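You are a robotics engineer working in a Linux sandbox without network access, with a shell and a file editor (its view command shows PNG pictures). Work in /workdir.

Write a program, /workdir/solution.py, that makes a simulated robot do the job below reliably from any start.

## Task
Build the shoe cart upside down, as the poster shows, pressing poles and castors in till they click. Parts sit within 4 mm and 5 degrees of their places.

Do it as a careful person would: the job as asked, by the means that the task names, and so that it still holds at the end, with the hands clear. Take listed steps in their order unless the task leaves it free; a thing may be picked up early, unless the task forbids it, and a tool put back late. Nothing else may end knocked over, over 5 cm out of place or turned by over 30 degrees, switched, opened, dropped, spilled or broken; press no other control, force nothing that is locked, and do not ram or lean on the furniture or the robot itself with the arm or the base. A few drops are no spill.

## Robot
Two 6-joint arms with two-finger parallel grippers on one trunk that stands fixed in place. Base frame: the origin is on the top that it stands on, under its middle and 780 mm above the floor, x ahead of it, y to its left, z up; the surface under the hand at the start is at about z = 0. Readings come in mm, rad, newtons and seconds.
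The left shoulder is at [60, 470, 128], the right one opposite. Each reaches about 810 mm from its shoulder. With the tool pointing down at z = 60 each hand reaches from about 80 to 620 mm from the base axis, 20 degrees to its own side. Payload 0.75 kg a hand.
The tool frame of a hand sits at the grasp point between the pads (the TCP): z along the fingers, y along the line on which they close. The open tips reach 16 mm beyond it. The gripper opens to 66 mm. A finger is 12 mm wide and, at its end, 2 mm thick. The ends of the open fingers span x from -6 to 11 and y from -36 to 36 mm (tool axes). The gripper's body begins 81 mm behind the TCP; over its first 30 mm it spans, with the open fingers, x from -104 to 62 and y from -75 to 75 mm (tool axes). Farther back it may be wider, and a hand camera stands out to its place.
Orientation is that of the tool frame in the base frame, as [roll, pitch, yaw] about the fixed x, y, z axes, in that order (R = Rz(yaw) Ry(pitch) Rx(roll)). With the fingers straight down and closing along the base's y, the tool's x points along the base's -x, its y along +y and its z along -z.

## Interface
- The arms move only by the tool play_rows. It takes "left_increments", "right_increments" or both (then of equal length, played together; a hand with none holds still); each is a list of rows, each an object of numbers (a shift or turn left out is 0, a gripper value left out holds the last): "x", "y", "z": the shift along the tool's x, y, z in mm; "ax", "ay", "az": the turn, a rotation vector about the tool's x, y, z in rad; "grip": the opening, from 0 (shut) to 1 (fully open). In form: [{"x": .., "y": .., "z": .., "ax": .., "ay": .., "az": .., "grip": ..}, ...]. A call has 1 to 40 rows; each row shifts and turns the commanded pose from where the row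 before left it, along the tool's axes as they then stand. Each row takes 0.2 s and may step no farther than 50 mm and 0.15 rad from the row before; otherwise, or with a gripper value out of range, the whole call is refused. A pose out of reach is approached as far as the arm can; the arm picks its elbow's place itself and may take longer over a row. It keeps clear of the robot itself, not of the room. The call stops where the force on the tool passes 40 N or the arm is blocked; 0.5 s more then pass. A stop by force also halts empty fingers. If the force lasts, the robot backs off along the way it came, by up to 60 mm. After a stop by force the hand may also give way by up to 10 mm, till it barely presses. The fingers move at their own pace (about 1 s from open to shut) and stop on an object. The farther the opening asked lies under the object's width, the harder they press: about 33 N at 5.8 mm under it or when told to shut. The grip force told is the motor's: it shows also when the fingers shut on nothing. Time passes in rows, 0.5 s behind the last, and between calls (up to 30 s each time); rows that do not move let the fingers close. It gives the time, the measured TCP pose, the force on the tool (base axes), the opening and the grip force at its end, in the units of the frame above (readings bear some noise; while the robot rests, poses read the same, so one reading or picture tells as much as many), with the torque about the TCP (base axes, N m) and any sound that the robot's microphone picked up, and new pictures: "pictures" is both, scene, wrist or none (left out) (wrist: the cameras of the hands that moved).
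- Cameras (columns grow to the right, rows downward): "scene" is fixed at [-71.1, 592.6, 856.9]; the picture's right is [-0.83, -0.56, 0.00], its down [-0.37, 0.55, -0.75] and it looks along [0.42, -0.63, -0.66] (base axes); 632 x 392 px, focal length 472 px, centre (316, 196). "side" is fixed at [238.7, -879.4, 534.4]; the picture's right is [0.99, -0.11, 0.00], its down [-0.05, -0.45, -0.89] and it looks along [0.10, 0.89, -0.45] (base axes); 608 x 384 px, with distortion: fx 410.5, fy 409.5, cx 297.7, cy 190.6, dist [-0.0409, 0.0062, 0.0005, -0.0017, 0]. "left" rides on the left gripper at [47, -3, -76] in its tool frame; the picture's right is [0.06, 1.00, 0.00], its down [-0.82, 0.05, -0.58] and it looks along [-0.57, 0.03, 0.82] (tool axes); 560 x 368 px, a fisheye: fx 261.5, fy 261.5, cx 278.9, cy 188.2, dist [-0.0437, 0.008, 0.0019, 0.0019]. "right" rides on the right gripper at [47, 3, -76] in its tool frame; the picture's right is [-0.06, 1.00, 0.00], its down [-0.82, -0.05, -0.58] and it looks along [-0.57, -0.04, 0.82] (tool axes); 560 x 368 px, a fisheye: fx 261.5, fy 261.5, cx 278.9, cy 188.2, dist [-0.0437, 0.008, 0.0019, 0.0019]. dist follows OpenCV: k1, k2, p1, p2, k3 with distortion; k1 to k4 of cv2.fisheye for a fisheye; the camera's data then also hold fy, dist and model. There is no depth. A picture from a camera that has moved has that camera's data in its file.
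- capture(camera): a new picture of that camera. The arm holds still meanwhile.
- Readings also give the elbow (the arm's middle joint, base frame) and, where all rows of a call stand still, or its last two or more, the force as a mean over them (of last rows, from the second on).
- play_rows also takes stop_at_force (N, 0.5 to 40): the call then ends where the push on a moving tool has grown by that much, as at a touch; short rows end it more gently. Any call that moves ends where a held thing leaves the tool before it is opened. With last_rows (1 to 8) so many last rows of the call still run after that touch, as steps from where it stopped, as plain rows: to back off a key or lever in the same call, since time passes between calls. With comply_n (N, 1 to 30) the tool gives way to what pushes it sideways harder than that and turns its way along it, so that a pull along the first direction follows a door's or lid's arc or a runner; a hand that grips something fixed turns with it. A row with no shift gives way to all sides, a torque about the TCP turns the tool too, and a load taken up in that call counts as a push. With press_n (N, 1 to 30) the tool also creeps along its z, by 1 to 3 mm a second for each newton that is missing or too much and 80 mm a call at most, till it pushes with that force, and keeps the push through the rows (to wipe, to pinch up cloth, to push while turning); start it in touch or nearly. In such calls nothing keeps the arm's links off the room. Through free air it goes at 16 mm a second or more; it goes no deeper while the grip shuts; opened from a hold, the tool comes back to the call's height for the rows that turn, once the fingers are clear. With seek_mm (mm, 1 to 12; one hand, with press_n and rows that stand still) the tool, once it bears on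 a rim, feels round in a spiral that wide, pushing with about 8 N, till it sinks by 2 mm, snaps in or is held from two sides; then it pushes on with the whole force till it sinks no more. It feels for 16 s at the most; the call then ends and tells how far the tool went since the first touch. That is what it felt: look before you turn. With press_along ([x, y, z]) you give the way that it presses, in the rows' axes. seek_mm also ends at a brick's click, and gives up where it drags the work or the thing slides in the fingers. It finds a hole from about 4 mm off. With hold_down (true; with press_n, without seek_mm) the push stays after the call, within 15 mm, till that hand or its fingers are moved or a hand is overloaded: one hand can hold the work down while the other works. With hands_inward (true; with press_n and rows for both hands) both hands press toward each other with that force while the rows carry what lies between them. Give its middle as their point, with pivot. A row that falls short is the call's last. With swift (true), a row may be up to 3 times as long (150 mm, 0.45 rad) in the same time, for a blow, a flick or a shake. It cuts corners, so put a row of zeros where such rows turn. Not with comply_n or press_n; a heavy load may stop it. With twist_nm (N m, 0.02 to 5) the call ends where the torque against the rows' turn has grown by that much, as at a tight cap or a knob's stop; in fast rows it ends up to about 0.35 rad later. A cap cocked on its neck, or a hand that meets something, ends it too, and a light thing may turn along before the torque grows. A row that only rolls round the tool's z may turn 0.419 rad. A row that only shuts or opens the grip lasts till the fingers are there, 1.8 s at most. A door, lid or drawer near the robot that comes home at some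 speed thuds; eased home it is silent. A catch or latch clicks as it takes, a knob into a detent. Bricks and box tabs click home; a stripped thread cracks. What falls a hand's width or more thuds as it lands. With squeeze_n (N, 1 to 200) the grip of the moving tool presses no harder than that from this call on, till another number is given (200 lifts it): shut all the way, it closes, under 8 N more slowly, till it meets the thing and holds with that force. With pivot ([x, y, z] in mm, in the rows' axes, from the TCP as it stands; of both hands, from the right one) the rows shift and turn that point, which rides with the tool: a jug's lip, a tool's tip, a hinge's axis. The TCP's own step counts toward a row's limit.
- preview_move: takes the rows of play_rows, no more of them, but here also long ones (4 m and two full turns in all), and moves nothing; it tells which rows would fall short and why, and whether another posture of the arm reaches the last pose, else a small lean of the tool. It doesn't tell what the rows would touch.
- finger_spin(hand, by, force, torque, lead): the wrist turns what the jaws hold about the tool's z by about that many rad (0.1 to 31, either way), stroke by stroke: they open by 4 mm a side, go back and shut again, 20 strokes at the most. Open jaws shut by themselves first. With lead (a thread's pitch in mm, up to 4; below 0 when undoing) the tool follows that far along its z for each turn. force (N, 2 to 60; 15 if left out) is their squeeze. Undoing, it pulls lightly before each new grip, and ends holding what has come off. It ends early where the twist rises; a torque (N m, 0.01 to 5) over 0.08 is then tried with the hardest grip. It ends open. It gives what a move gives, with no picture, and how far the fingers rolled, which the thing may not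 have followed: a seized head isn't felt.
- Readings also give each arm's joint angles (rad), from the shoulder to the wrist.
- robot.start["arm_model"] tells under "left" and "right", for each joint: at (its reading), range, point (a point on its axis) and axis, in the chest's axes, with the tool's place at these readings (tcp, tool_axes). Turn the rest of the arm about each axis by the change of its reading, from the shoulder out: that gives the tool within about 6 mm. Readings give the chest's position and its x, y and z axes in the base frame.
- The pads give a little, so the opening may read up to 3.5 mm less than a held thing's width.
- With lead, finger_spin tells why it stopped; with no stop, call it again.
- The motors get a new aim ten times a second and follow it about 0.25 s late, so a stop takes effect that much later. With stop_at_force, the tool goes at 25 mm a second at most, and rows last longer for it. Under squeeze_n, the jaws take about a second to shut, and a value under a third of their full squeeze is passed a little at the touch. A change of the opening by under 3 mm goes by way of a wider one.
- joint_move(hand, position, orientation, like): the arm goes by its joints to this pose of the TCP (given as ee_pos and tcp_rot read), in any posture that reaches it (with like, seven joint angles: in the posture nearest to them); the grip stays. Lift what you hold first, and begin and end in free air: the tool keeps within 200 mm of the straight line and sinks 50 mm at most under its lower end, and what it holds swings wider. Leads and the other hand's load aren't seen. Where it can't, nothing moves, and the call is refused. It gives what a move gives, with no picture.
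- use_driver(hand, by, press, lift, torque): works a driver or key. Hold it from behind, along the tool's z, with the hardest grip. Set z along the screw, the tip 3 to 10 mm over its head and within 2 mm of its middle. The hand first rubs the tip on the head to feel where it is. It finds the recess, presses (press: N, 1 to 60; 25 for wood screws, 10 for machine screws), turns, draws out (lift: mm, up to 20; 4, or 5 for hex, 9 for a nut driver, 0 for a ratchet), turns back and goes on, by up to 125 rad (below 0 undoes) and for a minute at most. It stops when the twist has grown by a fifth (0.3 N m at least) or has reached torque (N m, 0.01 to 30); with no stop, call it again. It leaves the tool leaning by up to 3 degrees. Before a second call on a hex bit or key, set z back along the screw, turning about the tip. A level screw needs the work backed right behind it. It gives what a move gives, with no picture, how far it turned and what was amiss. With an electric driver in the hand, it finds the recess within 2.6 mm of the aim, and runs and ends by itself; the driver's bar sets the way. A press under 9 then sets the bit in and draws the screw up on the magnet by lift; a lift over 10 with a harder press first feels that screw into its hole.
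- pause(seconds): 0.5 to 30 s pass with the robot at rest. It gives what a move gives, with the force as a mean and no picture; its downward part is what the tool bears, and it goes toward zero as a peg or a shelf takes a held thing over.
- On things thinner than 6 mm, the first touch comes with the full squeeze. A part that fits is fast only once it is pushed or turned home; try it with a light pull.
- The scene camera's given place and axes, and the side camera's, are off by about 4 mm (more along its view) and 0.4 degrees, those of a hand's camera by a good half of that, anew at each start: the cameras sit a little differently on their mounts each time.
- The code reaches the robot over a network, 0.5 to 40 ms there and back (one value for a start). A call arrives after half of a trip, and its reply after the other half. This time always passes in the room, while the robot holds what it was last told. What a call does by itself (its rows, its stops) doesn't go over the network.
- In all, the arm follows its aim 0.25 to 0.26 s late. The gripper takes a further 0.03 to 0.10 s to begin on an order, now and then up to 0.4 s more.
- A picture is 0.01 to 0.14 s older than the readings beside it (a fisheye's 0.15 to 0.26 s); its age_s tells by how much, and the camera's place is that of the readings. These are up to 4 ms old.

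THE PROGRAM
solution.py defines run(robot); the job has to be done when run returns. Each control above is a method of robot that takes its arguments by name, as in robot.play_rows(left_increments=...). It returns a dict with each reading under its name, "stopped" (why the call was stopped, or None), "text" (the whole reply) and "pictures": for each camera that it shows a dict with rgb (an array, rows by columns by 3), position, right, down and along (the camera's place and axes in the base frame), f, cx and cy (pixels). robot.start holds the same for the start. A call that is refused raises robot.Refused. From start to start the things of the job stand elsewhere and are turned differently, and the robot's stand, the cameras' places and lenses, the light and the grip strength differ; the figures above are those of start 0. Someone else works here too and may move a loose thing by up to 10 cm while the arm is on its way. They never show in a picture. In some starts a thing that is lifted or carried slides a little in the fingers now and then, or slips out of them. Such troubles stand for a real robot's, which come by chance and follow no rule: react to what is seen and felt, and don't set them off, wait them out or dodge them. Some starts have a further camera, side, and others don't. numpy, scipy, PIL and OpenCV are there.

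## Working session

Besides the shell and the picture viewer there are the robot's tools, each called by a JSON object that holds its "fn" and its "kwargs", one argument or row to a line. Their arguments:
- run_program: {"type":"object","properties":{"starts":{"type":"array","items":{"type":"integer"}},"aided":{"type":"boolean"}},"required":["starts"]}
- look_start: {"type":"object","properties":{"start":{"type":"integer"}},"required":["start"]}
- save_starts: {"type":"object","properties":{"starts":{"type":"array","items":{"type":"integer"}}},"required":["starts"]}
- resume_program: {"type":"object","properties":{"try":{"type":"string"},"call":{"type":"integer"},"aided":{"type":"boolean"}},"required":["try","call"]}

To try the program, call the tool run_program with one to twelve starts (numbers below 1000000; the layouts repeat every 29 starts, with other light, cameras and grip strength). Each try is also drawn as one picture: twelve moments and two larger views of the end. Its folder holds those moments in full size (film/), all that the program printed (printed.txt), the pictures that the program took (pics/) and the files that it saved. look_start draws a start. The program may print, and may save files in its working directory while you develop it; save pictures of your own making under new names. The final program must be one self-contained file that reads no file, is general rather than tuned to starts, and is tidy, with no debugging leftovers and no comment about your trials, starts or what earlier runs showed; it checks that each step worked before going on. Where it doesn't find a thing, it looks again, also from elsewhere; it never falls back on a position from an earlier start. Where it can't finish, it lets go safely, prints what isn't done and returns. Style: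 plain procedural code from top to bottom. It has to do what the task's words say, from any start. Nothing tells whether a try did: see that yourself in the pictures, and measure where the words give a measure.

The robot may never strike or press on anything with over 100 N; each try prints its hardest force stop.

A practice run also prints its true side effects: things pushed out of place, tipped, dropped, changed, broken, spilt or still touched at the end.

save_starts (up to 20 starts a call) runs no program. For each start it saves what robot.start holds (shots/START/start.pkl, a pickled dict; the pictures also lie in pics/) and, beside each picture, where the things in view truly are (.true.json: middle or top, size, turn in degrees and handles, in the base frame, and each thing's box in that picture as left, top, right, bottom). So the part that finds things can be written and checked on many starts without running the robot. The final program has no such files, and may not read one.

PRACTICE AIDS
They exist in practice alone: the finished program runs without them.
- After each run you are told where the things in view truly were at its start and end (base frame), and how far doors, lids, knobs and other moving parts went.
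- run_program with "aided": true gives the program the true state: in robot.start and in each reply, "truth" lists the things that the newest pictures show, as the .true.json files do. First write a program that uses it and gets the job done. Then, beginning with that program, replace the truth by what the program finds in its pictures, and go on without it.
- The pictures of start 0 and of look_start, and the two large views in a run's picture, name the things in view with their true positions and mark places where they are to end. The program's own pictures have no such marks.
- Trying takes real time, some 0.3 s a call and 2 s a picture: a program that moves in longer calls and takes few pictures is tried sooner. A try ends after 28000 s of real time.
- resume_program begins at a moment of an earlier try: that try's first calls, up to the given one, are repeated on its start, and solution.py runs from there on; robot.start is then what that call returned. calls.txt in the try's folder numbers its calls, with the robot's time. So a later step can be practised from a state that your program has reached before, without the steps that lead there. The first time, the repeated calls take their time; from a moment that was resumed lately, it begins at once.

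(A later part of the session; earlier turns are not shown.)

View /workdir/v/a.png

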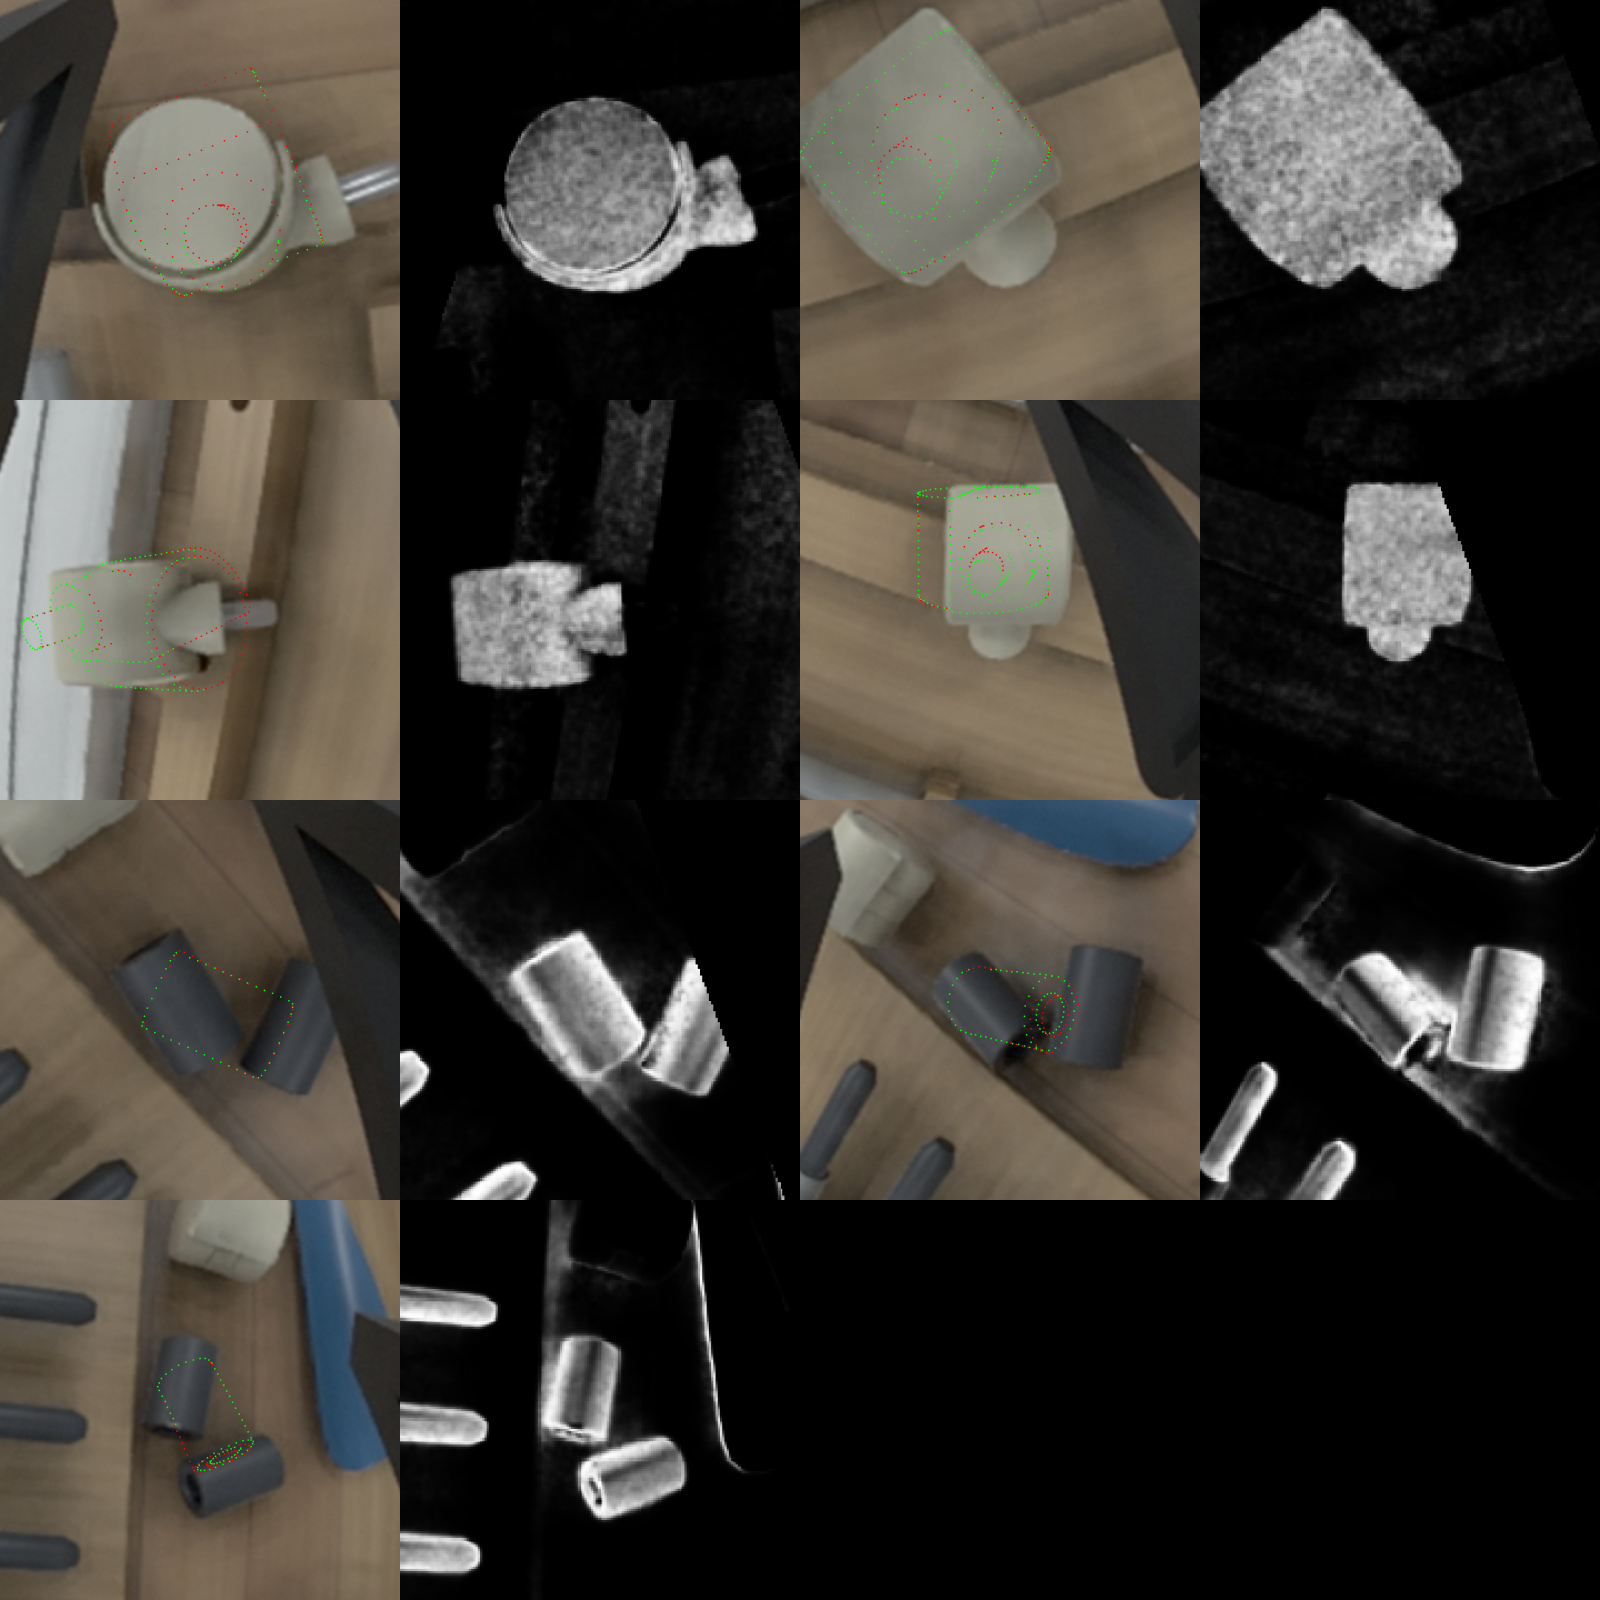

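```bash
cd /workdir; ls; wc -l src/*.py
```

```text
__pycache__
base.py
build.py
cal0.pkl
cal6.pkl
core.py
dev.py
exp.py
hooks.py
job.py
mont.py
mot.py
o5.txt
off.py
pics
runs
see.py
shots
solution.py
src
start0
t1.py
t10.py
t11.py
t12.py
t13.py
t14.py
t15.py
t2.py
t3.py
t4.py
t5.py
t6.py
t7.py
t8.py
t9.py
tab.py
v
vis.py
  108 src/10_geometry.py
  137 src/20_shapes.py
  107 src/30_arm.py
  145 src/40_paths.py
  106 src/50_motion.py
  305 src/60_vision.py
  132 src/70_find.py
  103 src/75_calibrate.py
   19 src/95_job.py
 1162 total
```

```bash
cd /workdir; cat src/10_geometry.py src/20_shapes.py src/30_arm.py
```

```text
"""Builds the shoe cart upside down: four poles into the white shelf, the blue shelf onto the
poles, then a sleeve and a castor at each corner.

Everything is located by fitting shape models to the edges in the pictures. The same fits
calibrate the arms, and guide each part onto its seat while the free hand's camera watches.
Lengths are in mm, angles in rad, and poses are 4x4 matrices (or stacks of them).
"""
from functools import lru_cache
from itertools import product
from types import SimpleNamespace as Record

import cv2
import numpy as np
from numpy.linalg import inv, norm
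from scipy.optimize import least_squares
from scipy.spatial import ConvexHull
from scipy.spatial.transform import Rotation

DEG = np.pi / 180
S = Record()  # all that is known of the robot and the parts; filled in by begin()


class Trouble(Exception):
    """A step did not work out."""


# ---------------------------------------------------------------- geometry

def unit(v):
    return v / np.maximum(norm(v, axis=-1, keepdims=True), 1e-12)


def grid(*axes):
    """All combinations of the given values, one to a row."""
    return np.stack(np.meshgrid(*axes, indexing="ij"), -1).reshape(-1, len(axes)).astype(float)


def steps(first, last, step):
    return np.arange(first, last + step / 2, step)


def frame(rotation, position):
    T = np.zeros(np.broadcast_shapes(np.shape(rotation)[:-2], np.shape(position)[:-1]) + (4, 4))
    T[..., :3, :3], T[..., :3, 3], T[..., 3, 3] = rotation, position, 1
    return T


def at(position):
    return frame(np.eye(3), position)


def shift(x=0, y=0, z=0):
    return at(np.stack(np.broadcast_arrays(x, y, z), -1))


def turn(axis, angle):
    i, j = (axis + 1) % 3, (axis + 2) % 3
    T = np.zeros(np.shape(angle) + (4, 4))
    T[..., axis, axis] = T[..., 3, 3] = 1
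    T[..., i, i] = T[..., j, j] = np.cos(angle)
    T[..., j, i], T[..., i, j] = np.sin(angle), -np.sin(angle)
    return T


def rx(angle):
    return turn(0, angle)


def ry(angle):
    return turn(1, angle)


def rz(angle):
    return turn(2, angle)


def twist(x):
    """The pose for a shift and a rotation vector."""
    x = np.array(x, float)
    return frame(Rotation.from_rotvec(x[..., 3:]).as_matrix(), x[..., :3])


def untwist(T):
    return np.concatenate([T[..., :3, 3], Rotation.from_matrix(T[..., :3, :3]).as_rotvec()], -1)


def apply(T, points):
    return np.asarray(points, float) @ np.swapaxes(T[..., :3, :3], -1, -2) + T[..., None, :3, 3]


def heading(T):
    return np.arctan2(T[1, 0], T[0, 0])


def raised(T, height):
    return shift(z=height) @ T


def backed(T, length):
    return T @ shift(z=-length)


def between(A, B, share):
    """Poses on the straight way from A to B."""
    x = untwist(inv(A) @ B)
    return A @ twist(np.multiply.outer(share, x))


# ---------------------------------------------------------------- shapes

def block(x, y, z, corner=0):
    """A box over the given ranges, its upright edges rounded: its middle, half sizes, radius."""
    low, high = np.array([x, y, z], float).T
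    return at((low + high) / 2), (high - low) / 2 - [corner, corner, 0], corner


def rod(radius, z, x=0, y=0):
    return block((x - radius, x + radius), (y - radius, y + radius), z, radius)


def moved(T, one):
    return (T @ one[0],) + one[1:]


def ring(radius, z, x=0, y=0, angles=steps(0, 345, 15) * DEG):
    return np.c_[x + radius * np.cos(angles), y + radius * np.sin(angles), np.full(len(angles), z)]


def hull(*points, creased=True):
    """A convex solid: its face planes, and its edges as two ends and two face normals each."""
    points = np.vstack(points)
    convex = ConvexHull(points)
    face, k = np.nonzero(convex.neighbors > np.arange(len(convex.neighbors))[:, None])
    normals = convex.equations[:, :3]
    edges = np.stack([points[convex.simplices[face, (k + 1) % 3]],
                      points[convex.simplices[face, (k + 2) % 3]],
                      normals[face], normals[convex.neighbors[face, k]]], 1)
    bend = (edges[:, 2] * edges[:, 3]).sum(1)
    middle = points.mean(0)
    return Record(points=points, planes=np.unique(convex.equations.round(5), axis=0),
                  edges=edges[bend < .9999], crease=creased & (bend[bend < .9999] < .6),
                  middle=middle, radius=norm(points - middle, axis=1).max())


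def block_hull(one, creased=True):
    T, half, corner = one
    rims = [ring(corner, z, x, y) for x, y, z in grid(*zip(-half, half))]
    return hull(apply(T, np.unique(np.vstack(rims), axis=0)), creased=creased)


def block_balls(one):
    """Balls (x, y, z, radius) that fill a block."""
    T, half, corner = one
    half = half + [corner, corner, 0]
    radius = half.min()
    counts = np.ceil(2 * (half - radius) / max(1.4 * radius, 9)).astype(int) + 1
    centres = grid(*[np.linspace(-a, a, n) for a, n in zip(half - radius, counts)])
    return np.c_[apply(T, centres), np.full(len(centres), radius)]


def loop(points, normal):
    """A closed line drawn on a face."""
    return np.stack([points, np.roll(points, -1, 0), np.broadcast_to(normal, points.shape)], 1)


def shape(blocks, solids=None, lines=(), step=3, colour=None):
    """Blocks and balls serve to keep clear of a thing, the rest to recognise it."""
    return Record(blocks=blocks, balls=np.vstack([block_balls(b) for b in blocks]),
                  step=step, colour=colour,
                  solids=[block_hull(b) for b in blocks] if solids is None else solids,
                  lines=np.vstack([np.zeros((0, 3, 3)), *lines]))


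def shelf_shape(bore, colour):
    slab = block((-180, 180), (-115, 115), (0, 24.2), 13)
    bosses = [rod(13.4, (24.2, SHELF_TOP), x, y) for x, y in SOCKETS]
    return shape([slab] + bosses, [block_hull(slab, False)] + [block_hull(b) for b in bosses],
                 [loop(ring(bore, 33, x, y), (0, 0, 1)) for x, y in SOCKETS], 5, colour)


def pole_shape():
    tube, tip = rod(8, (0, 260)), rod(5.5, (260, 308))
    point = hull(ring(5.5, 260), ring(5.5, 302), ring(3.5, 308))
    return shape([tube, tip], [block_hull(tube), point], step=4, colour=GREY)


def sleeve_shape():
    bores = [loop(ring(6, 0), (0, 0, -1)), loop(ring(6, 34), (0, 0, 1))]
    return shape([rod(11, (0, 34))], lines=bores, step=2.5, colour=BLACK)


def castor_shape():
    wheels, boss, stem = rod(21, (-17.3, 17.3)), rod(10.5, (15, 33)), rod(4.5, (0, 15))
    arc = steps(82, 280, 11) * DEG
    hood = hull(*[apply(AXLE, ring(23.5, z, angles=arc)) for z in (-17.3, 17.3)], creased=False)
    solids = [block_hull(moved(AXLE, wheels)), hood, block_hull(boss), block_hull(stem)]
    return shape([moved(AXLE, rod(22.5, (-17.3, 17.3))), boss, stem], solids, step=2.5, colour=CREAM)


@lru_cache(None)
def finger_shape(gap):
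    """Both fingers in the tool frame, at an opening of so many whole mm."""
    pieces = [((-3, 9.5), (0, 4), (9, 17)), ((-6, 12.5), (0, 8), (-2, 9)),
              ((-10, 16), (0, 13), (-18, -2)), ((-15, 21), (0, 21), (-38, -18)),
              ((-19, 26), (4, 30), (-81, -38))]
    blade = np.array([(8.4, 0, 17), (-1.5, 0, 17), (8.4, 1.5, 17), (-1.5, 1.5, 17), (21, 6, -38),
                      (21, 21, -38), (-19, 6.5, -57), (-19, 22, -57), (10, 6, -60)])
    knuckle = np.vstack([ring(12, y, 14, -48)[:, [0, 2, 1]] for y in (7.5, 30)])
    root = grid((-19, 23), (7, 28), (-57, -75))
    blocks = [block(x, sorted(side * (np.array(y) + gap / 2)), z)
              for side in (1, -1) for x, y, z in pieces]
    solids = [hull((points + [0, gap / 2, 0]) * [1, side, 1], creased=False)
              for points in (blade, knuckle, root) for side in (1, -1)]
    return shape(blocks, solids)


# A part's frame has z up as the part is fitted, and its origin at the part's lower end.
SOCKETS = np.array([(166.2, 101.3), (166.2, -101.3), (-166.2, 101.3), (-166.2, -101.3)])
SHELF_TOP = 34
AXLE = shift(12, 0, 47) @ rx(90 * DEG)  # the frame of a castor's wheels, z along the axle
# Colours: brightness, redness and greenness against the white shelf (as logarithms), and their spread.
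WHITE = (-.1, .02, 0), (.4, .13, .05)
BLUE = (-.2, -.35, .02), (.45, .17, .06)
GREY = (-.6, .03, 0), (.3, .13, .05)
BLACK = (-1.8, .06, 0), (.45, .22, .08)
CREAM = (-.35, .25, .075), (.45, .12, .035)
WOOD = (-.68, .49, .03)
SHAPES = {"white shelf": shelf_shape(8.3, WHITE), "blue shelf": shelf_shape(6.4, BLUE),
          "pole": pole_shape(), "sleeve": sleeve_shape(), "castor": castor_shape()}

PALM = shape([block((-25, 25), (-76, 76), (-117, -81)), block((28, 64), (-12, 12), (-102, -76)),
              block((-42, 20), (-22, 22), (-152, -117)), block((-122, -40), (-22, 22), (-152, -98)),
              rod(42, (-240, -150))])
FOREARM = shape([rod(34, (0, 270)), rod(45, (-40, 110))])
UPPER_ARM = shape([rod(48, (190, 330))])
ARM_BASE = shape([rod(105, (-128, -105)), rod(70, (-105, 45))])
MAST = shape([rod(55, (0, 105)), moved(shift(10, 0, 85) @ ry(-19 * DEG), rod(25, (0, 700)))])
RACK = shape([block((-175, 167), (-80, 190), (-28, -20)), block((-165, 165), (145, 173), (-20, 0))]
             + [block((x - 6, x + 6), (-74, 74), (-20, -3)) for x in (-112, 67)])

# The table, the wall, the lamp over the table and the corner in which the tall things stand.
ROOM = [block((-300, 900), (-1200, 1200), (-100, 0)), block((745, 900), (-1200, 1200), (0, 1200)),
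        block((560, 750), (-200, 600), (600, 1200)), block((555, 750), (405, 1200), (0, 280))]


# ---------------------------------------------------------------- the arms' kinematics

OTHER = {"left": "right", "right": "left"}
SENSE = {"left": -1, "right": 1}
SHOULDER = {"left": shift(60, 470, 128), "right": shift(60, -470, 128)}
UPPER_LENGTH, FOREARM_LENGTH, HAND_LENGTH, ELBOW_OFFSET = 305.94, 300, 199.7, .1974
# The ranges used keep the elbow bent, and the wrist on one side of its singularity.
LOW = np.array([-1.6, -1.5, .48, -2.95, .3, -2.95])
HIGH = np.array([2.4, 1.15, 2.8, 2.95, 2.12, 2.95])
REST = np.array([-.1, -.55, 1.75, 0, 1.75, 0])
BACKLASH = np.array([.25, .14, .13, .22, .15, .5]) * DEG
STIFFNESS = np.array([100, 200, 400, 72, 125, 30])  # N m / rad

# An arm's errors: six joint offsets, the sag of shoulder and elbow, the tool's shift and tilt,
# and the base's shift and tilt.
ERROR_MEAN = np.r_[np.zeros(6), -.004, -.01, np.zeros(10)]
ERROR_SPREAD = np.array([.02, .008, .008, .04, .04, .04, .01, .01,
                         1.5, 1.5, 3, .003, .003, 4, 4, 3, .003, .003])


def links(hand, q):
    """The frames of the upper arm, the forearm and the tool, for joints as they are read."""
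    q, sense = np.moveaxis(q, -1, 0), SENSE[hand]
    upper = SHOULDER[hand] @ rz(sense * q[0]) @ ry(q[1] + ELBOW_OFFSET)
    fore = upper @ shift(z=UPPER_LENGTH) @ ry(q[2] - ELBOW_OFFSET)
    wrist = fore @ shift(z=FOREARM_LENGTH) @ rz(sense * q[3]) @ ry(q[4]) @ rz(sense * q[5])
    return upper, fore, wrist @ shift(z=HAND_LENGTH)


def read_pose(hand, q):
    return links(hand, q)[2]


def leverage(q):
    """How strongly the arm's weight turns each joint."""
    q = np.moveaxis(q, -1, 0)
    sin, cos = np.sin(q[1] + q[2]), np.cos(q[1] + q[2])
    elbow = sin + .27 * (sin * np.cos(q[4]) + cos * np.sin(q[4]) * np.cos(q[3]))
    return np.stack([0 * sin, elbow + 1.2 * np.sin(q[1] + ELBOW_OFFSET), elbow,
                     sin * np.sin(q[3]) * np.sin(q[4]),
                     sin * np.cos(q[3]) * np.cos(q[4]) + cos * np.sin(q[4]), 0 * sin], -1)


def joint_errors(q, errors):
    return errors[:6] + leverage(q) * [0, .5 * errors[6], .4 * errors[7], 0, 0, 0]


def end_errors(hand, errors):
    """How the arm's base and its tool lie off their places."""
    base = SHOULDER[hand] @ twist(np.r_[errors[13:], 0]) @ inv(SHOULDER[hand])
    return base, twist(np.r_[errors[8:13], 0])


def true_pose(hand, q, errors=None):
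    errors = S.errors[hand] if errors is None else errors
    base, tip = end_errors(hand, errors)
    return base @ read_pose(hand, q + joint_errors(q, errors)) @ tip


def tool(hand):
    return true_pose(hand, S.q[hand])


def posture(hand, T):
    """The joint readings at which the tool truly is at T, and whether the arm can take them."""
    base, tip = end_errors(hand, S.errors[hand])
    T, sense = inv(base @ SHOULDER[hand]) @ T @ inv(tip), SENSE[hand]
    x, y, z = np.moveaxis(backed(T, HAND_LENGTH)[..., :3, 3], -1, 0)
    a, b, c = UPPER_LENGTH, FOREARM_LENGTH, np.sqrt(x * x + y * y + z * z)
    yaw, lean = np.arctan2(y, x), np.arctan2(np.hypot(x, y), z)
    upper = lean - np.arccos(np.clip((a * a + c * c - b * b) / (2 * a * c), -1, 1))
    fore = lean + np.arccos(np.clip((b * b + c * c - a * a) / (2 * b * c), -1, 1))
    W = ry(-fore) @ rz(-yaw) @ T
    q = np.stack([sense * yaw, upper - ELBOW_OFFSET, fore - upper + ELBOW_OFFSET,
                  sense * np.arctan2(W[..., 1, 2], W[..., 0, 2]),
                  np.arccos(np.clip(W[..., 2, 2], -1, 1)),
                  sense * np.arctan2(W[..., 2, 1], -W[..., 2, 0])], -1)
    q = q - joint_errors(q, S.errors[hand])
    return q, ((q > LOW) & (q < HIGH)).all(-1)


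def strain(q):
    """A cost that grows as a posture nears the ends of the joints' ranges."""
    room = np.minimum(q - LOW, HIGH - q) / [.2, .2, .6, .3, .3, .3]
    return (np.clip(1 - room, 0, 1) ** 2).sum(-1)


def jacobian(hand, q):
    """The tool's motion (m) for each joint's turn."""
    poses = read_pose(hand, q + np.vstack([np.zeros(6), 1e-4 * np.eye(6)]))
    return (poses[1:, :3, 3] - poses[0, :3, 3]) * 10


def bend_under(hand, q, force):
    """How far the joints give to a force on the tool."""
    return jacobian(hand, q) @ force / STIFFNESS


def lead(hand, q, way):
    """How far the command has to lie beyond the joints for weight and for friction."""
    lever = leverage(q)
    weight = lever * [0, -14.5, 0, 6, -4.8, 0] + [0, 0, -6.5, 0, 0, 0]
    friction = [3.2, 8, 5.7, 3.2, 4, 4.5] + np.abs(lever) * [0, 7, 2.5, 3, 0, 0]
    load = WEIGHT[S.held[hand].kind] if S.held[hand] else 0
    return (weight + way * friction) / 1000 + way * BACKLASH + bend_under(hand, q, [0, 0, load])
```

```bash
cd /workdir; cat src/40_paths.py src/50_motion.py
```

```text
# ---------------------------------------------------------------- what stands where

WEIGHT = {"blue shelf": 4, "pole": .6, "sleeve": .1, "castor": .3}  # N
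MIDDLE = {"white shelf": 17, "blue shelf": 17, "pole": 154, "sleeve": 17, "castor": 40}


def new_part(kind, pose):
    """A part's pose is given in the frame of what it is on: the table, the cart or a hand."""
    part = Record(kind=kind, on="table", pose=pose, corner=None, misses=0)
    S.parts.append(part)
    return part


def place_of(part):
    if part.on == "table":
        return part.pose
    return (S.white.pose if part.on == "cart" else tool(part.on)) @ part.pose


def middle_of(part):
    return (place_of(part) @ shift(z=MIDDLE[part.kind]))[:3, 3]


def body(part):
    return SHAPES[part.kind], place_of(part)


def hand_bodies(T, gap):
    return [(finger_shape(round(gap)), T), (PALM, T)]


def arm_bodies(hand):
    upper, fore, _ = links(hand, S.q[hand])
    return [(UPPER_ARM, upper), (FOREARM, fore)] + hand_bodies(tool(hand), opening(hand))


def fixtures():
    bodies = [(MAST, np.eye(4))] + [(ARM_BASE, SHOULDER[hand]) for hand in OTHER]
    return bodies + ([(RACK, S.rack)] if S.rack is not None else [])


def blocks_of(bodies):
    return [moved(T, one) for form, T in bodies for one in form.blocks]


def obstacles(hand=None, but=()):
    """The blocks that an arm has to keep clear of; with no hand named, the arms are left out."""
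    bodies = fixtures() + (arm_bodies(OTHER[hand]) if hand else [])
    bodies += [body(part) for part in S.parts if all(part is not p for p in but)
               and (part.on not in OTHER or part.on == OTHER.get(hand))]
    return ROOM + blocks_of(bodies)


def clearance(balls, blocks, far=40):
    """For each set of balls, its least distance from the blocks, told up to far."""
    flat = balls.reshape(-1, 4).T.astype(np.float32)
    least = np.full(flat.shape[1], far, np.float32)
    reach = flat[3] + far
    for T, half, corner in blocks:
        extent = np.abs(T[:3, :3]) @ (half + [corner, corner, 0])
        near = np.flatnonzero(np.abs(flat[1] - np.float32(T[1, 3])) - reach < extent[1])
        for k in (2, 0):
            near = near[np.abs(flat[k, near] - T[k, 3]) - reach[near] < extent[k]]
        if len(near):
            x, y, z = np.abs(T[:3, :3].T @ (flat[:3, near] - T[:3, 3:])) - half[:, None]
            side = np.hypot(x.clip(0), y.clip(0)) + np.maximum(x, y).clip(None, 0) - corner
            distance = np.hypot(side.clip(0), z.clip(0)) + np.maximum(side, z).clip(None, 0)
            least[near] = np.minimum(least[near], distance - flat[3, near])
    return least.reshape(balls.shape[:-1]).min(-1)


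def balls_at(form, T, pad=0):
    centres = apply(T, form.balls[:, :3])
    return np.concatenate([centres, 0 * centres[..., :1] + form.balls[:, 3:] + pad], -1)


def arm_clearance(hand, q, gap, blocks, load=None, in_transit=False):
    """The room round an arm at q. Only in transit must fingers and load stay over the clutter."""
    upper, fore, _ = links(hand, q)
    T, clutter = true_pose(hand, q), [moved(shift(z=S.clutter_height), ROOM[0])]
    bulk = np.concatenate([balls_at(UPPER_ARM, upper, 6), balls_at(FOREARM, fore, 6),
                           balls_at(PALM, T, 6)], -2)
    fine = [balls_at(finger_shape(round(gap)), T)]
    fine += [balls_at(SHAPES[load.kind], T @ load.pose)] if load else []
    if in_transit:
        return clearance(np.concatenate([bulk] + fine, -2), blocks + clutter)
    return np.minimum(clearance(bulk, blocks + clutter),
                      clearance(np.concatenate(fine, -2), blocks))


# ---------------------------------------------------------------- paths

JOINT_SCALE = np.array([550, 550, 450, 220, 260, 130])  # roughly how far the hand sweeps, mm / rad


def sweep(a, b):
    return norm((a - b) * JOINT_SCALE, axis=-1)


def route(hand, goal, margin):
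    """Postures that lead to the goal with the margin kept, or None. Two random trees are grown."""
    blocks, start = obstacles(hand), S.q[hand].copy()

    def room(q):
        return arm_clearance(hand, q, opening(hand), blocks, S.held[hand], True)

    ends = np.array([start, goal])
    room_at_ends = room(ends) - 1.5

    def free_part(a, b):
        """The postures from a toward b that are free, and whether they get there."""
        q = np.linspace(a, b, int(sweep(a, b) / margin) + 2)[1:]
        needed = (room_at_ends + .12 * sweep(q[:, None], ends)).min(1).clip(None, margin)
        count = np.r_[room(q) >= needed, False].argmin()
        return q[:count], count == len(q)

    def grow(tree, target, length):
        k = sweep(np.array([branch[-1] for branch in tree]), target).argmin()
        root = tree[k][-1]
        share = min(1, length / max(sweep(root, target), 1e-6))
        q, arrived = free_part(root, root + (target - root) * share)
        if len(q):
            tree.append(tree[k] + [q[-1]])
        return len(q) > 0, arrived

    trees, path = ([[start]], [[goal]]), None
    for k in range(900):
        near, far = trees[k % 2], trees[1 - k % 2]
        centre = ends[S.random.integers(2)] if k % 3 else REST
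        sample = np.clip(centre + S.random.normal(size=6) * [.4, .4, .4, .8, .6, .8], LOW, HIGH)
        if (k == 0 or grow(near, sample, 220)[0]) and grow(far, near[-1][-1], np.inf)[1]:
            path = trees[0][-1] + trees[1][-1][-2::-1]
            break
    for _ in range(30 if path else 0):
        if len(path) < 3:
            break
        i, j = sorted(S.random.choice(len(path) - 1, 2, replace=False))
        a, b = (path[k] + (path[k + 1] - path[k]) * S.random.random() for k in (i, j))
        if free_part(path[i], path[j + 1])[1]:
            path = path[:i + 1] + path[j + 1:]
        elif free_part(a, b)[1]:
            path = path[:i + 1] + [a, b] + path[j + 1:]
    return path and path[1:]


# ---------------------------------------------------------------- moving the arms

def read_joints(hand):
    return np.delete(np.array(S.reply[hand + "_joint angles"], float), 2)


def opening(hand):
    return S.reply[hand + "_finger_gap"]


def call(control, **arguments):
    """Use a control of the robot, and keep track of the joints within their backlash."""
    try:
        reply = getattr(S.robot, control)(**arguments)
    except S.robot.Refused as refusal:
        raise Trouble(f"{control} was refused: {refusal}")
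    S.reply = {**S.reply, **reply}
    S.clicks += "snap" in reply["text"] or "click" in reply["text"]
    for hand in OTHER:
        q = read_joints(hand)
        S.q[hand] = np.clip(S.q[hand], q - BACKLASH, q + BACKLASH)
    return reply


def take_up(hand):
    """Command the joints to where they are, so that the commanded posture is known."""
    q = read_joints(hand)
    S.command[hand], S.trim[hand] = q + lead(hand, q, 0), np.zeros(6)
    T = read_pose(hand, S.command[hand])
    call("joint_move", hand=hand, position=T[:3, 3].tolist(),
         orientation=Rotation.from_matrix(T[:3, :3]).as_euler("xyz").tolist(),
         like=np.insert(S.command[hand], 2, 0).tolist())


def drive(hand, commands, pace):
    """Lead the command through the given postures, by about pace mm a row."""
    way = [S.command[hand]]
    for q in commands:
        probe = read_pose(hand, np.linspace(way[-1], q, 9))
        moves = 8 * untwist(inv(probe[:-1]) @ probe[1:])
        count = max(norm(moves[:, :3], axis=1).max() / pace, np.abs(q - way[-1]).max() / .16,
                    norm(moves[:, 3:], axis=1).max() / min(.13, pace / 200))
        way += list(np.linspace(way[-1], q, int(count) + 2)[1:])
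    poses = read_pose(hand, np.array(way))
    rows = [dict(zip(("x", "y", "z", "ax", "ay", "az"), row))
            for row in untwist(inv(poses[:-1]) @ poses[1:]).tolist()]
    for first in range(0, len(rows), 40):
        reply = call("play_rows", **{hand + "_increments": rows[first:first + 40]})
        if reply["stopped"]:
            take_up(hand)
            raise Trouble(f"the {hand} arm stopped: {reply['stopped']}")
    S.command[hand] = way[-1]


def follow(hand, path, pace):
    """Take the joints through the postures, leading them by what weight and friction take."""
    commands, last = [], S.q[hand]
    for q in path:
        commands.append(q + lead(hand, q, np.clip((q - last) / .002, -1, 1)) + S.trim[hand])
        last = q
    drive(hand, commands, pace)


def reach(hand, T):
    q, possible = posture(hand, T)
    if not np.all((q > LOW - .1) & (q < HIGH + .07)):
        raise Trouble(f"out of the {hand} arm's reach")
    return q


def travel(hand, goal):
    """Go to a posture, round all that is in the way."""
    if sweep(S.q[hand], goal) > 8:
        path = route(hand, goal, S.margin) or route(hand, goal, S.margin / 2)
        if not path:
            raise Trouble(f"no way for the {hand} arm")
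        S.trim[hand] = np.zeros(6)
        follow(hand, path, 30 if S.held[hand] else 42)


def glide(hand, T, pace=10):
    """Go straight to a tool pose."""
    start = tool(hand)
    count = int(norm(untwist(inv(start) @ T) * [1, 1, 1, 150, 150, 150]) / pace) + 1
    follow(hand, reach(hand, between(start, T, np.arange(1, count + 1) / count)), 1.5 * pace)


def settle(hand, T, onward, tolerance=.7):
    """Come to rest just at T, each joint arriving the way it will go on toward the pose onward."""
    q = reach(hand, T)
    way = np.where(reach(hand, between(T, onward, 3 / norm((onward - T)[:3, 3]))) > q, 1, -1)
    for _ in range(3):
        follow(hand, [q - way * (2 / JOINT_SCALE + 2 * BACKLASH), q], 8)
        if norm(untwist(inv(T) @ tool(hand)) * [1, 1, 1, 60, 60, 60]) < tolerance:
            break
        S.trim[hand] = np.clip(S.trim[hand] + .9 * (q - S.q[hand]), -.03, .03)


def set_fingers(hand, gap):
    call("play_rows", **{hand + "_increments": [{"grip": float(np.clip(gap / 66, 0, 1))}]})


def rest(hand):
    travel(hand, REST)
```

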